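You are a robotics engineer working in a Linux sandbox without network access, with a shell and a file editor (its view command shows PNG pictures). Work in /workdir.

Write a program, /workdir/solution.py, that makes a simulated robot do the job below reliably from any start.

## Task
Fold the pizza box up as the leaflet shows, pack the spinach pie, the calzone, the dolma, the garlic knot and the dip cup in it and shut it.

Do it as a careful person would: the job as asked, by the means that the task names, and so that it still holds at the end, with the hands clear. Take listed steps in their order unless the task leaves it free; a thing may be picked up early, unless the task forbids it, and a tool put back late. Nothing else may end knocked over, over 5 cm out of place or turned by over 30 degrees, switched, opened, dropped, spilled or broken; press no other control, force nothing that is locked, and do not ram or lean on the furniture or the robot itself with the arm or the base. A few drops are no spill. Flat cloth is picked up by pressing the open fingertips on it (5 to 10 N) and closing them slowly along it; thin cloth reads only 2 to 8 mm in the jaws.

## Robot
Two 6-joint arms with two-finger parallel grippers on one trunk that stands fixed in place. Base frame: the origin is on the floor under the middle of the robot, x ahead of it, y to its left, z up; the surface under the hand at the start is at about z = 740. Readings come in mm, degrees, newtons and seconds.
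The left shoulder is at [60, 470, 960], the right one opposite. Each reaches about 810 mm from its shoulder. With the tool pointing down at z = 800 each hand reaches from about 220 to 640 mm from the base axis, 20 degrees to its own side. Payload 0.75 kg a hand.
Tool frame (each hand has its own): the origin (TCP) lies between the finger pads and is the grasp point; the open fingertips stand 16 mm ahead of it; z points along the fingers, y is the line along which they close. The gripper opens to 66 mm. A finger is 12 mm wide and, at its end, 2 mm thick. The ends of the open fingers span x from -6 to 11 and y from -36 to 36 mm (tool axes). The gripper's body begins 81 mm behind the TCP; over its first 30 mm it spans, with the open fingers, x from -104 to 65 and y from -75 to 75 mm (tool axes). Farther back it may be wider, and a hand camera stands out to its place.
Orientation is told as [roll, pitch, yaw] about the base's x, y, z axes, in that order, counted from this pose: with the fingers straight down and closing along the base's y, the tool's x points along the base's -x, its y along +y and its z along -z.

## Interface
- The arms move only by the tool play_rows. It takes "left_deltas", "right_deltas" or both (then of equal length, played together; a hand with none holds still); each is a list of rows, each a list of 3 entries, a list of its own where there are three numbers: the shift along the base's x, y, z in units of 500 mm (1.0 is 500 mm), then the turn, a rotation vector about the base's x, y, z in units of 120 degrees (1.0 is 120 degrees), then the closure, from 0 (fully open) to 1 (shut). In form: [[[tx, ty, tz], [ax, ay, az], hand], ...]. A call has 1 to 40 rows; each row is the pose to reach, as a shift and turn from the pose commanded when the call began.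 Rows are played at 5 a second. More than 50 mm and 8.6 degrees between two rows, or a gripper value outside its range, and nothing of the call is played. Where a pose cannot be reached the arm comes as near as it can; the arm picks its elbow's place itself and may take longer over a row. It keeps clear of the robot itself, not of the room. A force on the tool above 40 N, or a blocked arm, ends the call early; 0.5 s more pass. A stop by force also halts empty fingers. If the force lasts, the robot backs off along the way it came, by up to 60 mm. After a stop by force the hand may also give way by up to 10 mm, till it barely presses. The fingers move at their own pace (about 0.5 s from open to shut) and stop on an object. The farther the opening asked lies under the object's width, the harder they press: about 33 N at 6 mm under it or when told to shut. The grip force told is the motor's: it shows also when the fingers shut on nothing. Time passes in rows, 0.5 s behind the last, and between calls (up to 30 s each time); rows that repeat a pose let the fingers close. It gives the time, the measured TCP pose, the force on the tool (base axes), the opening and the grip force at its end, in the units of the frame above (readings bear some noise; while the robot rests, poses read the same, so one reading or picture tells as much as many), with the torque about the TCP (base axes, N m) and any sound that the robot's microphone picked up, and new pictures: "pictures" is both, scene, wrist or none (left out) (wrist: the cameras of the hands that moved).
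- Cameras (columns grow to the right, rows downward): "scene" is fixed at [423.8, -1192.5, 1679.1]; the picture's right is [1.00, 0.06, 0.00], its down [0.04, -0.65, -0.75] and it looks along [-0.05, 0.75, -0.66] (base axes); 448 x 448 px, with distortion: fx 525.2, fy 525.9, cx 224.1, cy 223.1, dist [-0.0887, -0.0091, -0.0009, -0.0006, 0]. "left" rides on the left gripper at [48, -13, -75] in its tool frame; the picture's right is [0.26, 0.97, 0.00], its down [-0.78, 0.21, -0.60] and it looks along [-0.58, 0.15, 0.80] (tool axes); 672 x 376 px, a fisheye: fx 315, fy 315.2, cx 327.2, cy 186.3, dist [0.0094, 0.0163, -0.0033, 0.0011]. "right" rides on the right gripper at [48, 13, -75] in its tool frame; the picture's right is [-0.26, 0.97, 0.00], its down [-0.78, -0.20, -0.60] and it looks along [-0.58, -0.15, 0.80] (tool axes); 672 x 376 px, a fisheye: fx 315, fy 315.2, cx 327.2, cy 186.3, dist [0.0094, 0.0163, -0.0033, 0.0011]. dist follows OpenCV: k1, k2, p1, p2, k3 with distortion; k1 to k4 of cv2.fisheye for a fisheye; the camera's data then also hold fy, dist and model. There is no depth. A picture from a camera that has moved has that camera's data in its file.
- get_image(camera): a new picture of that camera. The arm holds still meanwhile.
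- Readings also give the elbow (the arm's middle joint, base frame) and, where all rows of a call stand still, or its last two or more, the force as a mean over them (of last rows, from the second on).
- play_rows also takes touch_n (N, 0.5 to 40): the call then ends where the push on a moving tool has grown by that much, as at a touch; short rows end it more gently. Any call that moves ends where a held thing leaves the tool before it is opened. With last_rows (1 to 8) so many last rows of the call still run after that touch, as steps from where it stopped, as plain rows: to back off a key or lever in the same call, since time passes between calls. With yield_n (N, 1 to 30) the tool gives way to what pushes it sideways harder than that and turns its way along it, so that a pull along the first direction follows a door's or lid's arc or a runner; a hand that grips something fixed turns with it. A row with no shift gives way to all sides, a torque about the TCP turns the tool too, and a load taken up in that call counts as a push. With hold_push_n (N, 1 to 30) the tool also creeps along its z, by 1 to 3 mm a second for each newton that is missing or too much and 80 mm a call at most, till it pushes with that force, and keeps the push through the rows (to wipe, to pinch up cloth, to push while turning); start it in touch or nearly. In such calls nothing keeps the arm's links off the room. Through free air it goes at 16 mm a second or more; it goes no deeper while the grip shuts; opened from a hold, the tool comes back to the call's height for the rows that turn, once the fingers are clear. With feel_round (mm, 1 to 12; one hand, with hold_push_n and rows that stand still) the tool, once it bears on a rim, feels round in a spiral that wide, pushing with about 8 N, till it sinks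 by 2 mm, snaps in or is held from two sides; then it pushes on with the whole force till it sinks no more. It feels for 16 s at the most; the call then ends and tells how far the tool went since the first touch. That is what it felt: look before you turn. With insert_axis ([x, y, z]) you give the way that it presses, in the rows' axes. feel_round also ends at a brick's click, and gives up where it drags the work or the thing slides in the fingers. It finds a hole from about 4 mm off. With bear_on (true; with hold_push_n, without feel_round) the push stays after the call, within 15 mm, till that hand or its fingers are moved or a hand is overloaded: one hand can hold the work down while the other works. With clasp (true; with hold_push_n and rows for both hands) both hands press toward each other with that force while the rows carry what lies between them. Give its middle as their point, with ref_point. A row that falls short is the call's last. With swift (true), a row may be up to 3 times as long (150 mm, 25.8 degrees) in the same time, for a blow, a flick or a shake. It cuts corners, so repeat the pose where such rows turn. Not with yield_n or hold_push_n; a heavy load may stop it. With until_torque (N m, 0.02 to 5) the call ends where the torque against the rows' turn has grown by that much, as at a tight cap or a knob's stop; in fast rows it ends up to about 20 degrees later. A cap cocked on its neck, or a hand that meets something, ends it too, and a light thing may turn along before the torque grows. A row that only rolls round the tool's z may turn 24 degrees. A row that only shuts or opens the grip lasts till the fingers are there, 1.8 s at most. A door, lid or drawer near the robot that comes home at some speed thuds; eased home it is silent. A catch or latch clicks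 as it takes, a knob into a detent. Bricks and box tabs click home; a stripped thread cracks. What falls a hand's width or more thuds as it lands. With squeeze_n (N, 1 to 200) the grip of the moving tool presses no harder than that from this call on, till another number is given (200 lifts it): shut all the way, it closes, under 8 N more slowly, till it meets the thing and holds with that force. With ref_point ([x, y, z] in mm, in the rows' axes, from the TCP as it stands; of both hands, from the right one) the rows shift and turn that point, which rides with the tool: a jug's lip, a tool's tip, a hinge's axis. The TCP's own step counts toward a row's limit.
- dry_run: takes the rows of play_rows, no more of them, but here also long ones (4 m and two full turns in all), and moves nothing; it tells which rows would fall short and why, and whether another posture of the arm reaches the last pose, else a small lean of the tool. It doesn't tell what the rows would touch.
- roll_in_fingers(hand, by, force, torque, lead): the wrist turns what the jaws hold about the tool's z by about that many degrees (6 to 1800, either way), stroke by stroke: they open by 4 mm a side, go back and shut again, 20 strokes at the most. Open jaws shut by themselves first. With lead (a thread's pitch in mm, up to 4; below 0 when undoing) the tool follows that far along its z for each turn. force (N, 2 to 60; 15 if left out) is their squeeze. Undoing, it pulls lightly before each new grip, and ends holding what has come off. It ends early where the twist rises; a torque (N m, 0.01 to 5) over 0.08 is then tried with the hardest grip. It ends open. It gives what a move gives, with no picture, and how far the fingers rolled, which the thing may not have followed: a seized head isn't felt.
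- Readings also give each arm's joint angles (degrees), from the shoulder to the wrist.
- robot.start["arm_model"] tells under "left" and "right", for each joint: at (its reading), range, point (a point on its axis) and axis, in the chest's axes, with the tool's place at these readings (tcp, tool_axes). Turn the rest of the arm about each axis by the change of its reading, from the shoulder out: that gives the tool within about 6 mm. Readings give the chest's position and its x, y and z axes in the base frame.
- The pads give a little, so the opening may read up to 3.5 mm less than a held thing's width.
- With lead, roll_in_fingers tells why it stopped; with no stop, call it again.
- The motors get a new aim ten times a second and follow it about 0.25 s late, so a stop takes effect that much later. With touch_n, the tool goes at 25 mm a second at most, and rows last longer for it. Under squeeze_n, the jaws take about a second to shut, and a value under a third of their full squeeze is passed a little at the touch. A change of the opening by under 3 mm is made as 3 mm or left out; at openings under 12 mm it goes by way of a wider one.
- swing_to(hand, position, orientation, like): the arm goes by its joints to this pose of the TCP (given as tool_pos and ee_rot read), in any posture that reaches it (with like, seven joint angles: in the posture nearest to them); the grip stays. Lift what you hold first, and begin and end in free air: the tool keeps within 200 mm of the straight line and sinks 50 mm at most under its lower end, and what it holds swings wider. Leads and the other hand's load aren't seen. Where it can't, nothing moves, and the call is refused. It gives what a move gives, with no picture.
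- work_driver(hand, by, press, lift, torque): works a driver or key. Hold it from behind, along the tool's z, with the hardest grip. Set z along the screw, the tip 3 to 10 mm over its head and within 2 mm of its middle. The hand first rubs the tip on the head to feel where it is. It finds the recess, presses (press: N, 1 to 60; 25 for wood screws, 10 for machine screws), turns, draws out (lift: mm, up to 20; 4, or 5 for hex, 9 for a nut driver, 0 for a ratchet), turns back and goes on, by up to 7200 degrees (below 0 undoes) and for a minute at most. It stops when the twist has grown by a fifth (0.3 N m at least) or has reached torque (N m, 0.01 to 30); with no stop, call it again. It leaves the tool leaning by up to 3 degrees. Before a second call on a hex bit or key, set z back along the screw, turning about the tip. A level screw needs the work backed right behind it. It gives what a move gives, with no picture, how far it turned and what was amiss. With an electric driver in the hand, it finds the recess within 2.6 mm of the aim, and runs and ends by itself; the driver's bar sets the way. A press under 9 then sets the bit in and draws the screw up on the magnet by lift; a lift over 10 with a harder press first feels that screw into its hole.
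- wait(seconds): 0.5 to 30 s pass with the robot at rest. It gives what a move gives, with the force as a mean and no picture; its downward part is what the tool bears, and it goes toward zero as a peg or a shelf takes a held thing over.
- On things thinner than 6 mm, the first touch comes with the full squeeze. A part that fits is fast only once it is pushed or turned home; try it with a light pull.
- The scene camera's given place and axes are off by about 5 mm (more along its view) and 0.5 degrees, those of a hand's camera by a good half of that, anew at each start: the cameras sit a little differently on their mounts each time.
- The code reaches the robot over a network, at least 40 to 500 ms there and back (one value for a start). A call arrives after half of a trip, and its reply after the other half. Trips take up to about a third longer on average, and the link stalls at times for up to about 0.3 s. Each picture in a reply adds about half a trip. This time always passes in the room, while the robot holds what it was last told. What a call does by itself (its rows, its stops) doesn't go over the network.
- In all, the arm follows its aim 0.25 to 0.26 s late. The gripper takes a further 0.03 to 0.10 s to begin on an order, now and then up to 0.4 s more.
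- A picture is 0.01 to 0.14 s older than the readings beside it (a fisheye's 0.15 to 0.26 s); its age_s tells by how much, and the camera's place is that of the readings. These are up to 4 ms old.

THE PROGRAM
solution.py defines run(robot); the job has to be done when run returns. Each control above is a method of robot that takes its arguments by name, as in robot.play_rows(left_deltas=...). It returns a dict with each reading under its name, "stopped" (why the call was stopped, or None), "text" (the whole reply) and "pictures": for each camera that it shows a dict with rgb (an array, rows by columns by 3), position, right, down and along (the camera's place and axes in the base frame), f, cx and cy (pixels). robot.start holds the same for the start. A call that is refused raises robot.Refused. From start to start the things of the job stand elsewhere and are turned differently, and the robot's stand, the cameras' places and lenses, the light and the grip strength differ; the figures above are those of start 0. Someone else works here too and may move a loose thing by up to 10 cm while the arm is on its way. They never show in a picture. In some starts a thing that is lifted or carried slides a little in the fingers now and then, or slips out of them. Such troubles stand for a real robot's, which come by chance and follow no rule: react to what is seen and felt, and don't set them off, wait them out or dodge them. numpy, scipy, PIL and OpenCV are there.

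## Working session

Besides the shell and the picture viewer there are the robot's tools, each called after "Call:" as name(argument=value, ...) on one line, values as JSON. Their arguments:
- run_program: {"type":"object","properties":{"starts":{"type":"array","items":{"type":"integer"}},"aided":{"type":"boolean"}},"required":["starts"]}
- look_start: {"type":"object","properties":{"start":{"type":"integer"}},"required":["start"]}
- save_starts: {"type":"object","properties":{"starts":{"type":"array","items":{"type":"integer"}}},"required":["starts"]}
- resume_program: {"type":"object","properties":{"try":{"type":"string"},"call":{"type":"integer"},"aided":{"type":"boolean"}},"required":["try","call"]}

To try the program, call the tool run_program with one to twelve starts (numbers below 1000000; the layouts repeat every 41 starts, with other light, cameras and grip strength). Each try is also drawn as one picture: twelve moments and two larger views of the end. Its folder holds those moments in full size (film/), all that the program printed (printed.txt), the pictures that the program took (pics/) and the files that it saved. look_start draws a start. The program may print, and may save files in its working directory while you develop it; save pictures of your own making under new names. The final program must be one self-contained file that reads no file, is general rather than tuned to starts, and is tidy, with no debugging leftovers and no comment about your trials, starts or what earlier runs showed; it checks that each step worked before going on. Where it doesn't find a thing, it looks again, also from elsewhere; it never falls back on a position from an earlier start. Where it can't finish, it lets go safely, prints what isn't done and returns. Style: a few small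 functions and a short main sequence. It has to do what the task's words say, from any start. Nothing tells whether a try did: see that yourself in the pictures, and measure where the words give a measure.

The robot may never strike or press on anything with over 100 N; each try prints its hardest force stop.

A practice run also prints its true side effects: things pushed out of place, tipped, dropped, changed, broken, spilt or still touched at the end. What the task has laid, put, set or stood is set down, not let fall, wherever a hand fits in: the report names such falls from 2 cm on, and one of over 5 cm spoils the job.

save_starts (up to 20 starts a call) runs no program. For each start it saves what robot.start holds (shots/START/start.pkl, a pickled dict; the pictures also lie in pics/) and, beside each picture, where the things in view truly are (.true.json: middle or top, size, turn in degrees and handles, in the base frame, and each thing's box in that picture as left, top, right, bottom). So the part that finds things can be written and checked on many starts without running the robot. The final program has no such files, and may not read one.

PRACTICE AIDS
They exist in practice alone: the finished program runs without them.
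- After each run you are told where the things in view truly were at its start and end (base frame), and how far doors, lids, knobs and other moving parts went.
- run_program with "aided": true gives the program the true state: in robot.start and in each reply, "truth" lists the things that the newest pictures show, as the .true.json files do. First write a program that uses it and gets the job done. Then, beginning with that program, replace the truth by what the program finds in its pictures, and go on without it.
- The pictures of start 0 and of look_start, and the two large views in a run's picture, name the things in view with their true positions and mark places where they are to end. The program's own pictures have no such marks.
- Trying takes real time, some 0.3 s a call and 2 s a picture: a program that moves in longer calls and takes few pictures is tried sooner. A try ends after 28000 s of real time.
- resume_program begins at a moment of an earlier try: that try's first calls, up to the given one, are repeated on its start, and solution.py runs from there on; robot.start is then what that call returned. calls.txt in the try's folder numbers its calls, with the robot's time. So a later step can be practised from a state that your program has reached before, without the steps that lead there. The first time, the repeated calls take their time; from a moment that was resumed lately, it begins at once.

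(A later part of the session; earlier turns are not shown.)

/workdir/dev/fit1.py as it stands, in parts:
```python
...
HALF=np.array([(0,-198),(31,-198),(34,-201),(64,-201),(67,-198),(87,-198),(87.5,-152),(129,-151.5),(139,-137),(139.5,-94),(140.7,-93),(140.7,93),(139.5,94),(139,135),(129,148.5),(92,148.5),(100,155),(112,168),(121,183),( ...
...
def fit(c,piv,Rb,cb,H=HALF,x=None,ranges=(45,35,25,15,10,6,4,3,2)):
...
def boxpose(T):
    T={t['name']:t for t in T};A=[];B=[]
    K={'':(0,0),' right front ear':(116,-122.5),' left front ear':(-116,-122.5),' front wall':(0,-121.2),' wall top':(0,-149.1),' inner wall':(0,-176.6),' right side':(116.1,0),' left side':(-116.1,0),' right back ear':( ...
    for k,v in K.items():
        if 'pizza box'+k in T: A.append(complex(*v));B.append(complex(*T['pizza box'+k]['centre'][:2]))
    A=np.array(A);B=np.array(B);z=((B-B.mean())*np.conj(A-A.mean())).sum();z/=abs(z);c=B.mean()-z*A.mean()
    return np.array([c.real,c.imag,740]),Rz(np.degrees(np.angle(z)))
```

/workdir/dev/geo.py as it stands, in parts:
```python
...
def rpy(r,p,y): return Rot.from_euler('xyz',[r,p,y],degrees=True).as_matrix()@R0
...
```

```bash
cd /workdir; ls; ls dev runs; cat dev/geo.py; cat dev/bot.py; cat dev/mk.sh
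```

```text
dev
pics
runs
shots
solution.py
start0
dev:
blank.pkl
bot.py
fit0.py
fit1.py
geo.py
kin.py
lib0.py
maps.py
maps0.png
maps1.png
mk.sh
mont.py
scenes0.png
scenes1.png
scenes2.png
scenes3.png
st.py
st2.py
t1.py
t2.py
t3.py
t4.py
t5.py
t6.py
t7.py
v.png
v2.png

runs:
002_start1
004_start0
005_start0
006_start0
007_start0
008_start0
008_start11
009_start0
010_start0
010_start17
import numpy as np, cv2, json, pickle
from scipy.spatial.transform import Rotation as Rot
np.set_printoptions(suppress=True,precision=2,linewidth=200)
R0=np.diag([-1.,1,-1])
def rpy(r,p,y): return Rot.from_euler('xyz',[r,p,y],degrees=True).as_matrix()@R0
def torpy(R): return Rot.from_matrix(R@R0).as_euler('xyz',degrees=True)
def Rx(a): a=np.radians(a);c,s=np.cos(a),np.sin(a);return np.array([[1,0,0],[0,c,-s],[0,s,c]])
def Ry(a): a=np.radians(a);c,s=np.cos(a),np.sin(a);return np.array([[c,0,s],[0,1,0],[-s,0,c]])
def Rz(a): a=np.radians(a);c,s=np.cos(a),np.sin(a);return np.array([[c,-s,0],[s,c,0],[0,0,1]])
def unit(v): v=np.asarray(v,float);return v/np.linalg.norm(v,axis=-1,keepdims=True)
SH={'left':np.array([60,470,960.]),'right':np.array([60,-470,960.])}
L1=np.hypot(59.5,300);A1=np.degrees(np.arctan2(59.5,300));L2=300.;L3=199.7
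def ik(h,p,R):
    """joint angles q1,q2,q4,q5,q6,q7 and spare reach (mm)"""
    w=np.asarray(p)-L3*R[:,2]-SH[h]
    q1=np.degrees(np.arctan2(w[1],w[0])); r=np.hypot(w[0],w[1]); d=np.linalg.norm(w)
    spare=L1+L2-d; dd=min(d,L1+L2-1e-6)
    e=np.degrees(np.arccos(np.clip((dd*dd-L1*L1-L2*L2)/(2*L1*L2),-1,1)))
    a=np.degrees(np.arctan2(r,w[2])-np.arctan2(L2*np.sin(np.radians(e)),L1+L2*np.cos(np.radians(e))))
    q2=a-A1;q4=e+A1
    W=(Rz(q1)@Ry(q2+q4)).T@R
    q6=np.degrees(np.arccos(np.clip(W[2,2],-1,1)));q5=np.degrees(np.arctan2(W[1,2],W[0,2]));q7=np.degrees(np.arctan2(W[2,1],-W[2,0]))
    s=-1 if h=='left' else 1
    return np.array([s*q1,q2,q4,s*q5,q6,s*q7]),spare
def camR(c): return np.array([c['right'],c['down'],c['along']]).T
def project(c,P):
    X=(np.asarray(P,float)-np.asarray(c['position']))@camR(c)
    k=c['dist']
    if c['model']=='fisheye':
        r=np.hypot(X[...,0],X[...,1])+1e-9;t=np.arctan2(r,X[...,2]);t2=t*t
        s=t*(1+t2*(k[0]+t2*(k[1]+t2*(k[2]+t2*k[3]))))/r
        x,y=X[...,0]*s,X[...,1]*s
    else:
        a,b=X[...,0]/X[...,2],X[...,1]/X[...,2];r2=a*a+b*b
        s=1+r2*(k[0]+r2*(k[1]+r2*k[4]))
        x=a*s+2*k[2]*a*b+k[3]*(r2+2*a*a);y=b*s+k[2]*(r2+2*b*b)+2*k[3]*a*b
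    return np.stack([c['f']*x+c['cx'],c['fy']*y+c['cy']],-1)
def rays(c,uv):
    uv=np.asarray(uv,float);x=(uv[...,0]-c['cx'])/c['f'];y=(uv[...,1]-c['cy'])/c['fy'];k=c['dist']
    if c['model']=='fisheye':
        d=np.hypot(x,y)+1e-9;t=d.copy()
        for _ in range(10):
            t2=t*t;t=d/(1+t2*(k[0]+t2*(k[1]+t2*(k[2]+t2*k[3]))))
        v=np.stack([x/d*np.sin(t),y/d*np.sin(t),np.cos(t)],-1)
    else:
        a,b=x.copy(),y.copy()
        for _ in range(10):
            r2=a*a+b*b;s=1+r2*(k[0]+r2*(k[1]+r2*k[4]))
            a,b=(x-2*k[2]*a*b-k[3]*(r2+2*a*a))/s,(y-k[2]*(r2+2*b*b)-2*k[3]*a*b)/s
        v=unit(np.stack([a,b,np.ones_like(a)],-1))
    return v@camR(c).T
def onplane(c,uv,z):
    v=rays(c,uv);p=np.asarray(c['position']);return p+v*((z-p[2])/v[...,2])[...,None]
def loadpic(path):
    c=json.load(open(path+'.json'));c['rgb']=cv2.imread(path+'.png')[...,::-1].copy();return c
def fk(h,q):
    """q: 6 joint angles -> tcp, R, axes(6,3), points(6,3)"""
    s=-1 if h=='left' else 1
    R=Rz(s*q[0]);p=SH[h];ax=[s*R[:,2],R[:,1]];pt=[p,p]
    R=R@Ry(q[1]);p=p+R@[59.5,0,300];ax.append(R[:,1]);pt.append(p)
    R=R@Ry(q[2]);p=p+R@[0,0,300];ax.append(s*R[:,2]);pt.append(p)
    R=R@Rz(s*q[3]);ax.append(R[:,1]);pt.append(p)
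    R=R@Ry(q[4]);ax.append(s*R[:,2]);pt.append(p)
    R=R@Rz(s*q[5])
    return p+L3*R[:,2],R,np.array(ax),np.array(pt)
def jac(h,q):
    p,R,ax,pt=fk(h,q)
    return np.vstack([np.cross(ax,p-pt).T*np.pi/180,ax.T])
LOG=[];OUT=[]
def say(*a): OUT.append(' '.join(str(x) for x in a))
def rv(R): return Rot.from_matrix(R).as_rotvec(degrees=True)
def ex(v): return Rot.from_rotvec(v,degrees=True).as_matrix()
def hand(yaw,lu=0,lv=0): return ex([-lv,lu,0])@Rz(yaw)@R0
TIP=np.array([1.,0,16])
def gtau(h,q):
    p,R,ax,pt=fk(h,q)
    ms=[(pt[1]+pt[2])/2,(pt[2]+pt[3])/2,pt[3]+100*R[:,2]];m=[.8,.7,.9]
    return np.array([sum(mm*np.cross((c_-pt[j])/1000,[0,0,-9.81])@ax[j] for k,(c_,mm) in enumerate(zip(ms,m)) if k>=[0,0,1,2,2,2][j]) for j in range(6)])
def lag(h,q,d):
    t=gtau(h,q)
    sag=np.array([0,.11*t[1]+.2,.23*t[2]-.2,.1*t[3],.22*t[4]-.08,0])
    band=np.array([.1,.07*t[1]+.25,.11*t[2]+.03,.15,.17,.15])
    return sag-band*d
class Arm:
    def __init__(s,h,r,off):
        s.h=h;s.off=np.array(off,float);s.d=np.zeros(6);s.bias=np.zeros((2,6))
        s.read(r);s.cmd=fk(h,s.q)[:2];s.qd=s.q.copy();s.want=s.tip();s.g=float(np.clip(1-r[h+'_width']/66,0,1))
    def read(s,r):
        s.q=ik(s.h,r[s.h+'_tool_pos'],rpy(*r[s.h+'_ee_rot']))[0];s.width=r[s.h+'_width'];s.F=np.array(r[s.h+'_wrist_force'])
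    def tip(s):
        p,R=fk(s.h,s.q+s.off)[:2];return p+R@TIP,R
    def aim(s,p,R):
        q,sp=ik(s.h,p-R@TIP,R);q=q-s.off
        if sp<10 or q[4]<10 or abs(q[5])>172: say('BAD POSE',s.h,p,q,sp)
        s.d=np.clip(s.d+(q-s.qd)/.08,-1,1);s.qd=q
        k=(s.d+1)/2
        return fk(s.h,q-lag(s.h,q,s.d)-k*s.bias[1]-(1-k)*s.bias[0])[:2]
class Bot:
    def __init__(s,robot,offs,B):
        s.r=robot;s.last=robot.start;s.a={h:Arm(h,robot.start,offs[h]) for h in offs};s.B=B
    def W(s,p,R): return s.B[0]+s.B[1]@np.asarray(p,float),s.B[1]@R
    def inB(s,p,R): return s.B[1].T@(p-s.B[0]),s.B[1].T@R
    def note(s,r):
        s.last=r
        for a in s.a.values(): a.read(r)
        LOG.append(dict(r,off={h:a.off for h,a in s.a.items()}))
    def swing(s,h,p,R):
        a=s.a[h];s.note(s.r.swing_to(hand=h,position=list(map(float,p)),orientation=torpy(R).tolist()));a.cmd=(np.array(p,float),R);a.qd=a.q.copy();a.want=a.tip();a.d[:]=0
    def path(s,ways,step=25,turn=6,hold=0,**kw):
        """ways: {hand:[(tip,R,g)...]} in box frame, equal counts"""
        P={h:[] for h in ways}
        for i in range(len(next(iter(ways.values())))):
            seg={};n=1
            for h,w in ways.items():
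                a=s.a[h];w=w[i];p,R=s.W(w[0],w[1] if w[1] is not None else s.inB(*a.want)[1])
                if len(w)>2 and w[2] is not None:a.g=w[2]
                v=rv(R@a.want[1].T);seg[h]=(*a.want,p,v);a.want=(p,R)
                n=int(max(n,np.ceil(np.linalg.norm(p-seg[h][0])/step),np.ceil(np.linalg.norm(v)/turn)))
            for h,(p0,Ra,p,v) in seg.items():
                P[h]+=[(*s.a[h].aim(p0+(p-p0)*k/n,ex(v*k/n)@Ra),s.a[h].g) for k in range(1,n+1)]
        for h in P:P[h]+=[P[h][-1]]*hold
        N=len(P[h])
        for i in range(0,N,40):
            k=dict(kw)
            if i+40<N:k.pop('pictures',None)
            for h in P:
                p0,Ra=s.a[h].cmd;part=P[h][i:i+40]
                k[h+'_deltas']=[[((p-p0)/500).tolist(),(rv(R@Ra.T)/120).tolist(),g] for p,R,g in part]
                s.a[h].cmd=part[-1][:2]
            s.note(s.r.play_rows(**k))
            if s.last['stopped']:
                for h in P: a=s.a[h];a.cmd=fk(h,a.q)[:2];a.want=a.tip();a.qd=a.q.copy()
                break
        for h in P:
            a=s.a[h];p,R=s.inB(*a.tip());w,Q=s.inB(*a.want)
            say(len(LOG),h[0],'want',w.round(1),'got',p.round(1),rv(R@Q.T).round(1),'F',(s.B[1].T@a.F).round(0),'w',a.width,(s.last['stopped'] or '')[:150])
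        if s.last['pictures'] and 'truth' in s.last: s.angles()
    def angles(s):
        T={t['name']:t for t in s.last['truth']};b=T.get('pizza box')
        say('     ',b and (b['centre'],b['yaw'],b['tilt']),{''.join(w[0] for w in n.split()[2:]) if len(n.split())>3 else n.split()[2]:round(t['now']) for n,t in T.items() if 'now' in t})
    def go(s,h,p,R=None,g=None,**kw): s.path({h:[(p,R,g)]},**kw)
    def via(s,h,*pts,**kw): s.path({h:[p if isinstance(p,tuple) else (p,None) for p in pts]},**kw)
    def settle(s,h,tol=1.2,n=3):
        a=s.a[h]
        for _ in range(n):
            if np.linalg.norm(a.tip()[0]-a.want[0])<tol: break
            e=a.q-a.qd
            for j in range(6):
                if abs(a.d[j])>.5:a.bias[int(a.d[j]>0),j]+=.8*e[j]
            a.qd=a.q.copy();s.go(h,*s.inB(*a.want))
    def look(s,*cams):
        for c in cams:
            s.last=s.r.get_image(camera=c);LOG.append(s.last)
            if 'truth' in s.last:s.angles()
    def save(s): pickle.dump(LOG,open('log.pkl','wb'));open('out.txt','w').write('\n'.join(OUT).replace('. ',' ').replace('  ',' ').replace('  ',' '))
OFF0={'left':[-1.1,0,.6,2.8,-.3,.7],'right':[2.9,-1.5,1.7,-3.5,-4.4,.7]}
B0=(np.array([398,-18,740.]),Rz(-7.4))
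def run(robot):
    b=Bot(robot,OFF0,B0)
    try: main(b)
    finally: b.save()
#!/bin/sh
cd /workdir; cat dev/geo.py dev/bot.py - > solution.py
```

```bash
cd /workdir; cat dev/fit1.py; cat dev/t2.py; cat dev/mont.py; tail -60 solution.py
```

```text
from geo import *
from scipy.ndimage import map_coordinates
HALF=np.array([(0,-198),(31,-198),(34,-201),(64,-201),(67,-198),(87,-198),(87.5,-152),(129,-151.5),(139,-137),(139.5,-94),(140.7,-93),(140.7,93),(139.5,94),(139,135),(129,148.5),(92,148.5),(100,155),(112,168),(121,183),(126,198),(126,305),(87,324),(85,328.5),(75,368.5),(0,368.5)],float)
def samples(H,step=5):
    P=np.vstack([H,(H*[-1,1])[::-1]]);out=[];nn=[];sid=[]
    for i,(a,b) in enumerate(zip(P[:-1],P[1:])):
        l=np.linalg.norm(b-a)
        if l<6: continue
        n=max(1,int(l/step));d=(b-a)/l
        for t in (np.arange(n)+.5)/n: out.append(a+(b-a)*t);nn.append([d[1],-d[0]]);sid.append(i if i<len(H) else len(P)-2-i)
    return np.array(out),np.array(nn),np.array(sid)
def moved(c,x,piv):
    Q=Rot.from_rotvec(x[3:],degrees=True).as_matrix();d=dict(c)
    d['position']=piv+Q@(np.asarray(c['position'])-piv)+x[:3]
    for k in('right','down','along'): d[k]=Q@np.asarray(c[k])
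    return d
def fit(c,piv,Rb,cb,H=HALF,x=None,ranges=(45,35,25,15,10,6,4,3,2)):
    f=cv2.GaussianBlur(c['rgb'].astype(np.float32),(0,0),.6);F=(f[...,0]-f[...,1])/(f[...,0]+f[...,1]+1);V=f[...,0]
    S,N,sid=samples(H);x=np.zeros(6) if x is None else x.copy()
    P=np.c_[S,np.full(len(S),3.)]@Rb.T+cb;N3=np.c_[N,np.zeros(len(S))]@Rb.T;T3=np.cross([0,0,1.],N3)
    for rg in ranges:
        d=moved(c,x,piv);uv=project(d,P);t=unit(project(d,P+T3)-uv);n=np.c_[t[:,1],-t[:,0]];sc=((project(d,P+N3)-uv)*n).sum(1);n*=np.sign(sc)[:,None]
        face=np.maximum(0,((project(d,P-[0,0,3])-uv)*n).sum(1))
        o=np.arange(-rg,rg+.1,.5)
        def at(I,e): q=uv[:,None]+(o[None,:]+np.reshape(e,(-1,1)))[...,None]*n[:,None];return map_coordinates(I,[q[...,1],q[...,0]],order=1,cval=0)
        ok=(at(F,-3)>.015)&(at(V,-3)>110)&(at(F,face+3.5)<-.03)&(at(V,face+3.5)>45)
        g=(at(V,-1)-at(V,1))*ok
        k=g.argmax(1);good=g.max(1)>15
        i=np.arange(len(k));kk=np.clip(k,1,g.shape[1]-2);a,b,e=g[i,kk-1],g[i,kk],g[i,kk+1]
        off=o[k]+np.clip(.25*(e-a)/np.maximum(2*b-a-e,1e-6),-.25,.25)
        tgt=uv+off[:,None]*n
        for it in range(3):
            res=lambda x:((project(moved(c,x,piv),P[good])-tgt[good])*n[good]).sum(1)
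            r=res(x);J=np.array([(res(x+np.eye(6)[j]*.01)-r)/.01 for j in range(6)]).T
            w=1/(1+(r/(rg/3))**2);pr=np.diag(1/np.array([10,10,10,4,4,4.])**2)*(rg/3)**2*2
            A=J.T@(J*w[:,None])+pr
            x=x-np.linalg.solve(A,J.T@(w*r)+pr@x)
    r=res(x)
    return x,good,r,A,(sid[good],-r/abs(sc[good]),abs(sc[good]),face[good])
def boxpose(T):
    T={t['name']:t for t in T};A=[];B=[]
    K={'':(0,0),' right front ear':(116,-122.5),' left front ear':(-116,-122.5),' front wall':(0,-121.2),' wall top':(0,-149.1),' inner wall':(0,-176.6),' right side':(116.1,0),' left side':(-116.1,0),' right back ear':(116,120.8),' left back ear':(-116,120.8),' back wall':(0,121.2),' lid':(0,237.3),' lid flap':(0,348.6),' left lid wing':(-106.2,240.7),' right lid wing':(106.2,240.7)}
    for k,v in K.items():
        if 'pizza box'+k in T: A.append(complex(*v));B.append(complex(*T['pizza box'+k]['centre'][:2]))
    A=np.array(A);B=np.array(B);z=((B-B.mean())*np.conj(A-A.mean())).sum();z/=abs(z);c=B.mean()-z*A.mean()
    return np.array([c.real,c.imag,740]),Rz(np.degrees(np.angle(z)))
from fit0 import *
import fit0
HALF=np.array([(0,-198),(31,-198),(34,-201),(64,-201),(67,-198),(87,-198),(87.5,-152),(129,-151.5),(139,-137),(139.5,-94),(140.7,-93),(140.7,93),(139.5,94),(139,135),(129,148.5),(92,148.5),(100,155),(112,168),(121,183),(126,198),(126,305),(87,324),(85,328.5),(75,368.5),(0,368.5)],float)
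L=pickle.load(open('../runs/006_start0/log.pkl','rb'))
Rb=Rz(172.6);cb=np.array([398,-18,741.3])
for h in('left','right'):
    A=[];B=[];Wt=[];x=None
    for r in [r for r in L if h in r['pictures']][:12]:
        c=r['pictures'][h];piv=np.array(r[h+'_tool_pos']);R=rpy(*r[h+'_ee_rot'])
        x,good,res,sd=fit(c,piv,Rb,cb,HALF,x=np.array([0,10,0,0,-5,3.5]) if h=='right' else None)
        if good.sum()<75: continue
        q=np.delete(r[h+'_joint angles'],2);J=jac(h,q);p,_,ax,pt=fk(h,q)
        ms=[(pt[1]+pt[2])/2,(pt[2]+pt[3])/2,pt[3]+100*R[:,2]];m=[.8,.7,.9]
        tau=np.array([sum(mm*np.cross((c_-pt[j])/1000,[0,0,-9.81])@ax[j] for k,(c_,mm) in enumerate(zip(ms,m)) if k>=[0,0,1,2,2,2][j]) for j in range(6)])
        M=np.zeros((6,6));M[:3,:3]=R;M[3:,3:]=R
        arm=piv-c['position'];M[:3,3:]=np.cross(R.T,arm).T*np.pi/180
        A.append(np.hstack([J,M,(J*tau)[:,1:5],np.eye(6)]));B.append(x);Wt.append(1/np.hypot(sd,[.7,.7,.7,.15,.15,.15]))
    A=np.array(A);B=np.array(B);Wt=np.array(Wt)
    for name,pri in [('joint+cam',[3]*6+[3]*3+[.3]*3+[1e-3]*4+[1e-3]*6),('+grav',[3]*6+[3]*3+[.3]*3+[1]*4+[1e-3]*6),('const+cam',[1e-3]*6+[3]*3+[.3]*3+[1e-3]*4+[10]*3+[4]*3),('all',[3]*6+[3]*3+[.3]*3+[1]*4+[10]*3+[4]*3)]:
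        a=(A*Wt[...,None]).reshape(-1,A.shape[2]);b=(B*Wt).ravel()
        th=np.linalg.solve(a.T@a+np.diag(1/np.array(pri)**2),a.T@b)
        res=B-A@th
        print(h,name,th.round(1),'rms',res.std(0).round(2),'chi',np.sqrt(((res*Wt)**2).mean()).round(2))
    print(res.round(1))
import sys,glob
from PIL import Image,ImageDraw
# usage: mont.py cols scale files...
cols=int(sys.argv[1]);sc=float(sys.argv[2]);fs=sys.argv[3:]
ims=[]
for f in fs:
    m=Image.open(f).convert('RGB')
    if m.size==(672,376): m=m.rotate(180)
    m=m.resize((int(m.width*sc),int(m.height*sc)),Image.BICUBIC)
    ImageDraw.Draw(m).text((3,3),f.split('/')[-1][:-4],fill=(255,255,0))
    ims.append(m)
w=max(m.width for m in ims);h=max(m.height for m in ims)
W=Image.new('RGB',(w*cols,h*((len(ims)+cols-1)//cols)))
for i,m in enumerate(ims): W.paste(m,(w*(i%cols),h*(i//cols)))
W.save('/workdir/dev/v.png')
        for h in P:P[h]+=[P[h][-1]]*hold
        N=len(P[h])
        for i in range(0,N,40):
            k=dict(kw)
            if i+40<N:k.pop('pictures',None)
            for h in P:
                p0,Ra=s.a[h].cmd;part=P[h][i:i+40]
                k[h+'_deltas']=[[((p-p0)/500).tolist(),(rv(R@Ra.T)/120).tolist(),g] for p,R,g in part]
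                s.a[h].cmd=part[-1][:2]
            s.note(s.r.play_rows(**k))
            if s.last['stopped']:
                for h in P: a=s.a[h];a.cmd=fk(h,a.q)[:2];a.want=a.tip();a.qd=a.q.copy()
                break
        for h in P:
            a=s.a[h];p,R=s.inB(*a.tip());w,Q=s.inB(*a.want)
            say(len(LOG),h[0],'want',w.round(1),'got',p.round(1),rv(R@Q.T).round(1),'F',(s.B[1].T@a.F).round(0),'w',a.width,(s.last['stopped'] or '')[:150])
        if s.last['pictures'] and 'truth' in s.last: s.angles()
    def angles(s):
        T={t['name']:t for t in s.last['truth']};b=T.get('pizza box')
        say('     ',b and (b['centre'],b['yaw'],b['tilt']),{''.join(w[0] for w in n.split()[2:]) if len(n.split())>3 else n.split()[2]:round(t['now']) for n,t in T.items() if 'now' in t})
    def go(s,h,p,R=None,g=None,**kw): s.path({h:[(p,R,g)]},**kw)
    def via(s,h,*pts,**kw): s.path({h:[p if isinstance(p,tuple) else (p,None) for p in pts]},**kw)
    def settle(s,h,tol=1.2,n=3):
        a=s.a[h]
        for _ in range(n):
            if np.linalg.norm(a.tip()[0]-a.want[0])<tol: break
            e=a.q-a.qd
            for j in range(6):
                if abs(a.d[j])>.5:a.bias[int(a.d[j]>0),j]+=.8*e[j]
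            a.qd=a.q.copy();s.go(h,*s.inB(*a.want))
    def look(s,*cams):
        for c in cams:
            s.last=s.r.get_image(camera=c);LOG.append(s.last)
            if 'truth' in s.last:s.angles()
    def save(s): pickle.dump(LOG,open('log.pkl','wb'));open('out.txt','w').write('\n'.join(OUT).replace('. ',' ').replace('  ',' ').replace('  ',' '))
OFF0={'left':[-1.1,0,.6,2.8,-.3,.7],'right':[2.9,-1.5,1.7,-3.5,-4.4,.7]}
B0=(np.array([398,-18,740.]),Rz(-7.4))
def run(robot):
    b=Bot(robot,OFF0,B0)
    try: main(b)
    finally: b.save()
def main(b):
    rng=np.random.default_rng(2)
    for a in b.a.values(): a.off[:]=0
    T={t['name']:t for t in b.last['truth']};c=np.array(T['pizza box']['centre'])
    b.B=(np.array([0,0,740.]),np.eye(3))
    b.swing('left',[330,400,950],rpy(0,0,-20));b.swing('right',[330,-400,950],rpy(0,0,20))
    for h,s in(('left',1),('right',-1)):
        n=0;P=[]
        while n<16:
            p=np.array([rng.uniform(270,500),c[1]-80+s*rng.uniform(-40,220),rng.uniform(50,130)])
            R=hand(-s*rng.uniform(-60,170),rng.normal(-5,20),s*rng.normal(15,20))
            q,sp=ik(h,p+[0,0,740]-R@TIP,R)
            d=R@[-.58,.15*s,.8];hit=p+R@[48,0,-91];hit=hit-d*hit[2]/d[2]
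            if sp<20 or q[4]<18 or R[2,2]>-.72 or abs(q[3])>80 or abs(q[5])>150 or d[2]>-.6 or np.linalg.norm(hit[:2]-c[:2]+[0,60])>110: continue
            n+=1;P.append((q[5],p,R))
        for _,p,R in sorted(P,key=lambda t:t[0]):
            b.go(h,p,R,hold=2,pictures='wrist')
        b.go(h,p*[1,1,0]+[0,0,200],hand(-s*80))
        b.go(h,[330,s*400,210],hand(-s*20))
```

View /workdir/start0/pics/000_scene.png

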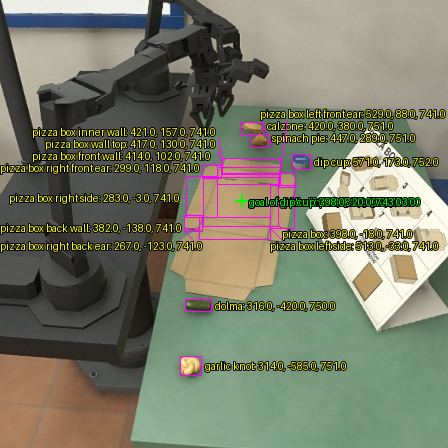

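```bash
cd /workdir/dev; cat > t8.py <<'E'
from fit1 import *
out={}
for run in ('010_start0','010_start17'):
    L=pickle.load(open(f'../runs/{run}/log.pkl','rb'))
    for h in('left','right'):
        rows=[];x=None
        for i,r in enumerate(L):
            if h not in r['pictures']: continue
            c=r['pictures'][h];piv=np.array(r[h+'_tool_pos']);R=rpy(*r[h+'_ee_rot'])
            allT={}
            for rr in L:
                for t in rr.get('truth',[]): allT[t['name']]=t
            cb,Rb=boxpose(allT.values())
            x,good,res,A,seg=fit(c,piv,Rb,cb)
            print(run,h,i,x.round(1),good.sum(),np.median(abs(res)).round(2),np.sqrt(np.diag(np.linalg.inv(A))).round(1))
            rows.append((i,x,good.sum(),res,A,seg))
        out[run,h]=rows
pickle.dump(out,open('cal.pkl','wb'))
E
time python3 t8.py
```

```text
010_start0 left 2 [-0.8  1.1 -3.2 -1.9  2.   2.3] 152 0.12 [0.8 0.5 0.9 0.1 0.3 0.1]
010_start0 left 3 [ 0.4 -1.7 -0.3 -1.2  2.3  2.5] 163 0.39 [0.4 0.4 0.2 0.1 0.1 0.1]
010_start0 left 4 [ 0.3  2.6 -4.2 -1.1  1.9  3.2] 172 0.42 [0.5 0.4 0.3 0.1 0.1 0.1]
010_start0 left 5 [ 1.6  2.3 -3.8 -1.3  2.4  2.4] 181 0.48 [0.6 0.6 0.2 0.1 0.1 0.1]
010_start0 left 6 [-1.3  2.3 -5.4 -1.2  1.7  3.3] 164 0.37 [0.5 0.2 0.4 0.1 0.1 0.1]
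010_start0 left 7 [ 5.7 -2.5  1.7 -0.9  2.2  3.6] 184 0.22 [0.5 0.3 0.9 0.1 0.2 0.1]
010_start0 left 8 [ 0.6 -0.3 -2.7 -0.9  2.3  2.9] 152 0.36 [0.6 0.5 0.3 0.1 0.2 0.1]
010_start0 left 9 [ 4.  -2.2 -1.4 -0.7  1.6  3.9] 143 0.4 [1.3 0.9 0.4 0.1 0.2 0.2]
010_start0 left 10 [ 3.7 -0.3 -1.7 -0.8  1.8  3.8] 155 0.3 [0.6 0.5 0.3 0.1 0.1 0.1]
010_start0 left 11 [ 3.9  4.7 -4.7 -1.5  2.5  2. ] 148 0.48 [0.7 0.6 0.3 0.1 0.2 0.1]
010_start0 left 12 [ 1.  -0.9 -5.4 -0.5  2.2  2.5] 165 0.44 [0.8 0.8 0.6 0.1 0.2 0.1]
010_start0 left 13 [ 4.   6.1 -6.  -1.2  2.5  1.9] 143 0.49 [0.9 0.7 0.3 0.1 0.2 0.1]
010_start0 left 14 [ 5.2  4.3 -4.6 -0.7  2.6  2.7] 170 0.53 [0.3 0.4 0.6 0.1 0.1 0.1]
010_start0 left 15 [ 4.   6.8 -6.9 -0.9  2.   3.1] 161 0.29 [0.3 0.4 0.2 0.1 0.1 0.1]
010_start0 left 16 [ 3.8  9.  -7.7 -1.   1.9  2.8] 111 0.21 [0.8 1.2 1.4 0.2 0.4 0.1]
010_start0 left 17 [ 2.2  6.6 -9.7 -0.9  1.3  2.8] 97 0.15 [4.1 2.1 6.1 0.4 1.8 0.1]
010_start0 right 20 [-0.7 13.4 -0.2 -0.8 -5.1  3.4] 194 0.22 [0.4 0.3 0.3 0.1 0.1 0.1]
010_start0 right 21 [-1.2 12.7  3.9 -0.2 -5.2  4.5] 163 0.31 [0.9 0.4 0.4 0.1 0.2 0.1]
010_start0 right 22 [-4.2 29.8  7.3 -0.1 -2.1  5.2] 57 0.2 [6.1 2.9 2.7 0.7 2.6 0.2]
010_start0 right 23 [-9.4 15.6  5.7  2.3 -2.8  6.2] 140 0.22 [0.8 1.9 0.5 0.1 0.3 0.1]
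010_start0 right 24 [ -2.9   6.1 -15.9  -1.1  -4.5   2.6] 57 0.19 [1.6 0.6 1.1 0.1 0.6 0.2]
010_start0 right 25 [-2.6 10.  -6.3 -1.3 -5.7  2.1] 135 0.27 [0.7 0.5 0.3 0.1 0.2 0.1]
010_start0 right 26 [ -4.1   4.7 -11.   -2.1  -5.5   2.4] 155 0.21 [0.7 0.3 0.5 0.1 0.2 0.1]
010_start0 right 27 [-4.7 16.9  4.2  0.9 -4.9  4.4] 115 0.15 [0.7 1.  0.2 0.1 0.2 0.1]
010_start0 right 28 [-2.6 16.2  0.1  0.9 -5.4  3.9] 151 0.29 [0.5 0.5 0.4 0.1 0.1 0.1]
010_start0 right 29 [  1.   -3.5 -10.8  13.8   5.3  -5.3] 52 1.21 [5.2 4.6 1.9 0.6 0.6 1.2]
010_start0 right 30 [-7.5  5.3 -3.9 -1.8 -6.   2.3] 147 0.32 [0.6 0.4 0.6 0.1 0.1 0.1]
010_start0 right 31 [-7.   4.5 -5.2 -2.2 -6.   2.2] 178 0.3 [0.4 0.3 0.3 0.1 0.1 0. ]
010_start0 right 32 [-10.   23.6   4.7   1.9  -3.3   5.7] 130 0.24 [0.4 0.6 0.4 0.1 0.1 0.1]
010_start0 right 33 [-11.    1.3 -13.8  -3.7  -5.2   2.5] 71 0.25 [1.  0.4 0.3 0.1 0.3 0.1]
010_start0 right 34 [ -8.6   4.4 -15.8  -0.9  -6.1   1.6] 73 0.28 [1.  1.3 1.1 0.3 0.2 0.2]
010_start0 right 35 [-4.3 11.5  1.4  2.2 -4.7  4.3] 152 0.25 [0.7 1.7 0.5 0.2 0.2 0.2]
010_start17 left 2 [ 0.5  4.4  0.3 -2.6  2.4  1.5] 179 0.32 [0.5 0.5 0.6 0.1 0.2 0.1]
010_start17 left 3 [ 2.5  1.   4.3 -2.9  2.2  1.7] 174 0.52 [0.5 0.4 0.2 0.1 0.1 0.1]
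010_start17 left 4 [ 0.9  7.2 -1.4 -1.7  2.2  2.9] 172 0.47 [0.5 0.4 0.3 0.1 0.1 0.1]
010_start17 left 5 [-1.2  6.5 -2.8 -1.9  2.7  1.9] 49 0.1 [2.  5.7 3.1 0.2 1.  0.1]
010_start17 left 6 [-0.8  1.6  2.  -3.2  2.5  1.2] 164 0.35 [0.3 0.4 0.3 0.  0.1 0.1]
010_start17 left 7 [-3.3  4.1 -0.1 -2.3  2.9  1.8] 175 0.47 [0.6 0.6 0.2 0.1 0.2 0.1]
010_start17 left 8 [-5.4  4.7 -2.4 -1.8  2.4  2.9] 168 0.33 [0.5 0.2 0.4 0.1 0.1 0.1]
010_start17 left 9 [ 5.6 -3.7  9.3 -2.7  1.9  3.2] 181 0.22 [0.6 0.3 0.9 0.1 0.3 0.1]
010_start17 left 10 [-3.1 -0.7  2.2 -2.4  3.   2. ] 149 0.35 [0.7 0.6 0.4 0.1 0.2 0.1]
010_start17 left 11 [ 6.6  0.6  7.  -2.2  1.9  2.9] 139 0.43 [1.1 1.  0.5 0.1 0.2 0.2]
010_start17 left 12 [ 1.5 -2.1  4.2 -2.1  1.8  3.3] 150 0.27 [0.6 0.5 0.3 0.1 0.1 0.1]
010_start17 left 13 [-6.  -1.5 -2.2 -1.3  3.5  1.8] 168 0.37 [0.7 0.8 0.6 0.1 0.2 0.1]
010_start17 left 14 [ 0.9  1.3  0.6 -1.7  3.   2. ] 185 0.63 [0.3 0.5 0.5 0.1 0.1 0.1]
010_start17 left 15 [-2.   4.9 -4.1 -1.5  3.1  2.7] 169 0.33 [0.3 0.5 0.2 0.1 0.1 0.1]
010_start17 left 16 [ 0.7 -0.8  0.5 -2.   3.2  1. ] 150 0.22 [0.6 0.9 0.2 0.1 0.2 0.1]
010_start17 left 17 [ 3.   2.5 -4.3 -1.6  1.1  2.4] 100 0.16 [1.7 1.1 2.6 0.1 0.7 0.1]
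010_start17 right 20 [-0.2  0.2 -1.8  0.3  0.4  1. ] 189 0.18 [0.4 0.3 0.3 0.1 0.1 0.1]
010_start17 right 21 [-2.7 -3.9 -1.   0.2 -0.2  0.7] 115 0.13 [1.1 1.2 0.4 0.2 0.2 0.2]
010_start17 right 22 [ 0.1  0.5 -0.5 -0.1  0.1  1.3] 164 0.24 [0.8 0.4 0.4 0.1 0.2 0.1]
010_start17 right 23 [ 0.1 -0.2 -1.4 -0.4  0.6  1.2] 147 0.22 [0.7 0.4 0.3 0.1 0.2 0.1]
010_start17 right 24 [-1.7  4.5 -1.3  1.5  1.   0.7] 60 0.22 [1.5 0.6 1.  0.1 0.6 0.1]
010_start17 right 25 [-2.5 -0.  -3.3 -0.8 -0.1  0.4] 115 0.29 [0.5 0.7 0.7 0.2 0.1 0.1]
010_start17 right 26 [-2.8  5.1  1.3  0.5  0.1  0.6] 130 0.19 [0.7 0.5 0.4 0.1 0.2 0.1]
010_start17 right 27 [-2.7  0.1 -0.9  0.1  0.5  0.9] 123 0.14 [0.7 0.9 0.2 0.1 0.2 0.1]
010_start17 right 28 [-1.4  4.8  2.   1.  -0.2  0.5] 164 0.15 [0.8 0.4 0.4 0.1 0.2 0.1]
010_start17 right 29 [-3.6  3.8 -0.3  0.2  0.3  0.8] 147 0.33 [0.4 0.4 0.4 0.1 0.1 0.1]
010_start17 right 30 [-4.9  4.2 -0.7  0.1 -0.2  0.5] 169 0.41 [0.7 0.3 0.3 0.1 0.2 0.1]
010_start17 right 31 [-5.5  5.9 -2.6 -0.2  0.2  0.2] 149 0.24 [1.3 0.4 0.3 0.1 0.3 0.1]
010_start17 right 32 [-3.2  4.2 -2.6 -0.4  0.4  0.4] 144 0.25 [0.3 0.4 0.3 0.1 0.1 0.1]
010_start17 right 33 [ 3.5  4.4  1.2  0.5 -0.3  0.9] 202 0.37 [0.4 0.3 0.3 0.1 0.1 0. ]
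010_start17 right 34 [ 1.7  4.3 -0.4  0.6 -1.7  0. ] 89 0.34 [1.  0.3 0.2 0.1 0.4 0.1]
010_start17 right 35 [-2.9  4.2 -2.8  0.3  0.3  0.5] 165 0.33 [0.4 1.1 0.3 0.1 0.1 0.1]
real	0m9.487s
user	0m8.918s
sys	0m0.331s
```

```bash
cd /workdir/dev; cat > t9.py <<'E'
from fit1 import *
out=pickle.load(open('cal.pkl','rb'))
S=[];
for k,rows in out.items():
    for i,x,n,res,A,seg in rows:
        if n>110: S.append(np.array(seg).T)
S=np.vstack(S)
for s in np.unique(S[:,0]).astype(int):
    m=(S[:,0]==s)&(S[:,2]>.8)
    f=S[m,3]>.5
    print(s,HALF[s],HALF[s+1],m.sum(),'med',np.median(S[m,1]).round(2),'iqr',np.percentile(S[m,1],[25,75]).round(2),'face',np.median(S[m,1][f]).round(2) if f.any() else None,'noface',np.median(S[m,1][~f]).round(2) if (~f).any() else None)
E
python3 t9.py; python3 mont.py 2 1 ../runs/010_start0/pics/*left.png 2>&1 | head -1; ls ../runs/010_start0/pics | head -5
```

```text
0 [   0. -198.] [  31. -198.] 99 med 0.04 iqr [-0.01  0.17] face None noface 0.04
2 [  34. -201.] [  64. -201.] 81 med 0.03 iqr [-0.06  0.18] face None noface 0.03
4 [  67. -198.] [  87. -198.] 32 med -0.0 iqr [-0.14  0.37] face None noface -0.0
5 [  87. -198.] [  87.5 -152. ] 227 med 0.45 iqr [-0.08  1.02] face 0.27 noface 0.49
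6 [  87.5 -152. ] [ 129.  -151.5] 121 med 0.15 iqr [-0.01  0.37] face -0.08 noface 0.19
7 [ 129.  -151.5] [ 139. -137.] 36 med -0.93 iqr [-1.49 -0.2 ] face None noface -0.93
8 [ 139. -137.] [139.5 -94. ] 154 med -0.52 iqr [-0.79 -0.22] face None noface -0.52
10 [140.7 -93. ] [140.7  93. ] 1253 med -0.01 iqr [-0.18  0.09] face None noface -0.01
12 [139.5  94. ] [139. 135.] 266 med -0.57 iqr [-1.04 -0.2 ] face None noface -0.57
13 [139. 135.] [129.  148.5] 52 med -1.45 iqr [-1.72 -0.67] face None noface -1.45
14 [129.  148.5] [ 92.  148.5] 192 med 0.2 iqr [0.05 0.39] face 0.18 noface 0.21
15 [ 92.  148.5] [100. 155.] 43 med -1.34 iqr [-1.79 -0.75] face -1.77 noface -1.27
16 [100. 155.] [112. 168.] 132 med -0.49 iqr [-1.16  0.15] face -0.71 noface -0.23
17 [112. 168.] [121. 183.] 116 med -0.52 iqr [-0.99  0.1 ] face -0.46 noface -0.59
18 [121. 183.] [126. 198.] 94 med 0.67 iqr [-0.03  1.15] face 0.58 noface 0.7
19 [126. 198.] [126. 305.] 273 med 0.4 iqr [0.16 0.92] face 1.46 noface 0.38
20 [126. 305.] [ 87. 324.] 21 med -0.68 iqr [-1.28 -0.11] face None noface -0.68
22 [ 85.  328.5] [ 75.  368.5] 24 med -0.7 iqr [-1.11 -0.44] face None noface -0.7
23 [ 75.  368.5] [  0.  368.5] 73 med 0.1 iqr [-0.12  0.28] face None noface 0.1
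000_left.json
000_left.png
000_right.json
000_right.png
000_scene.json
```

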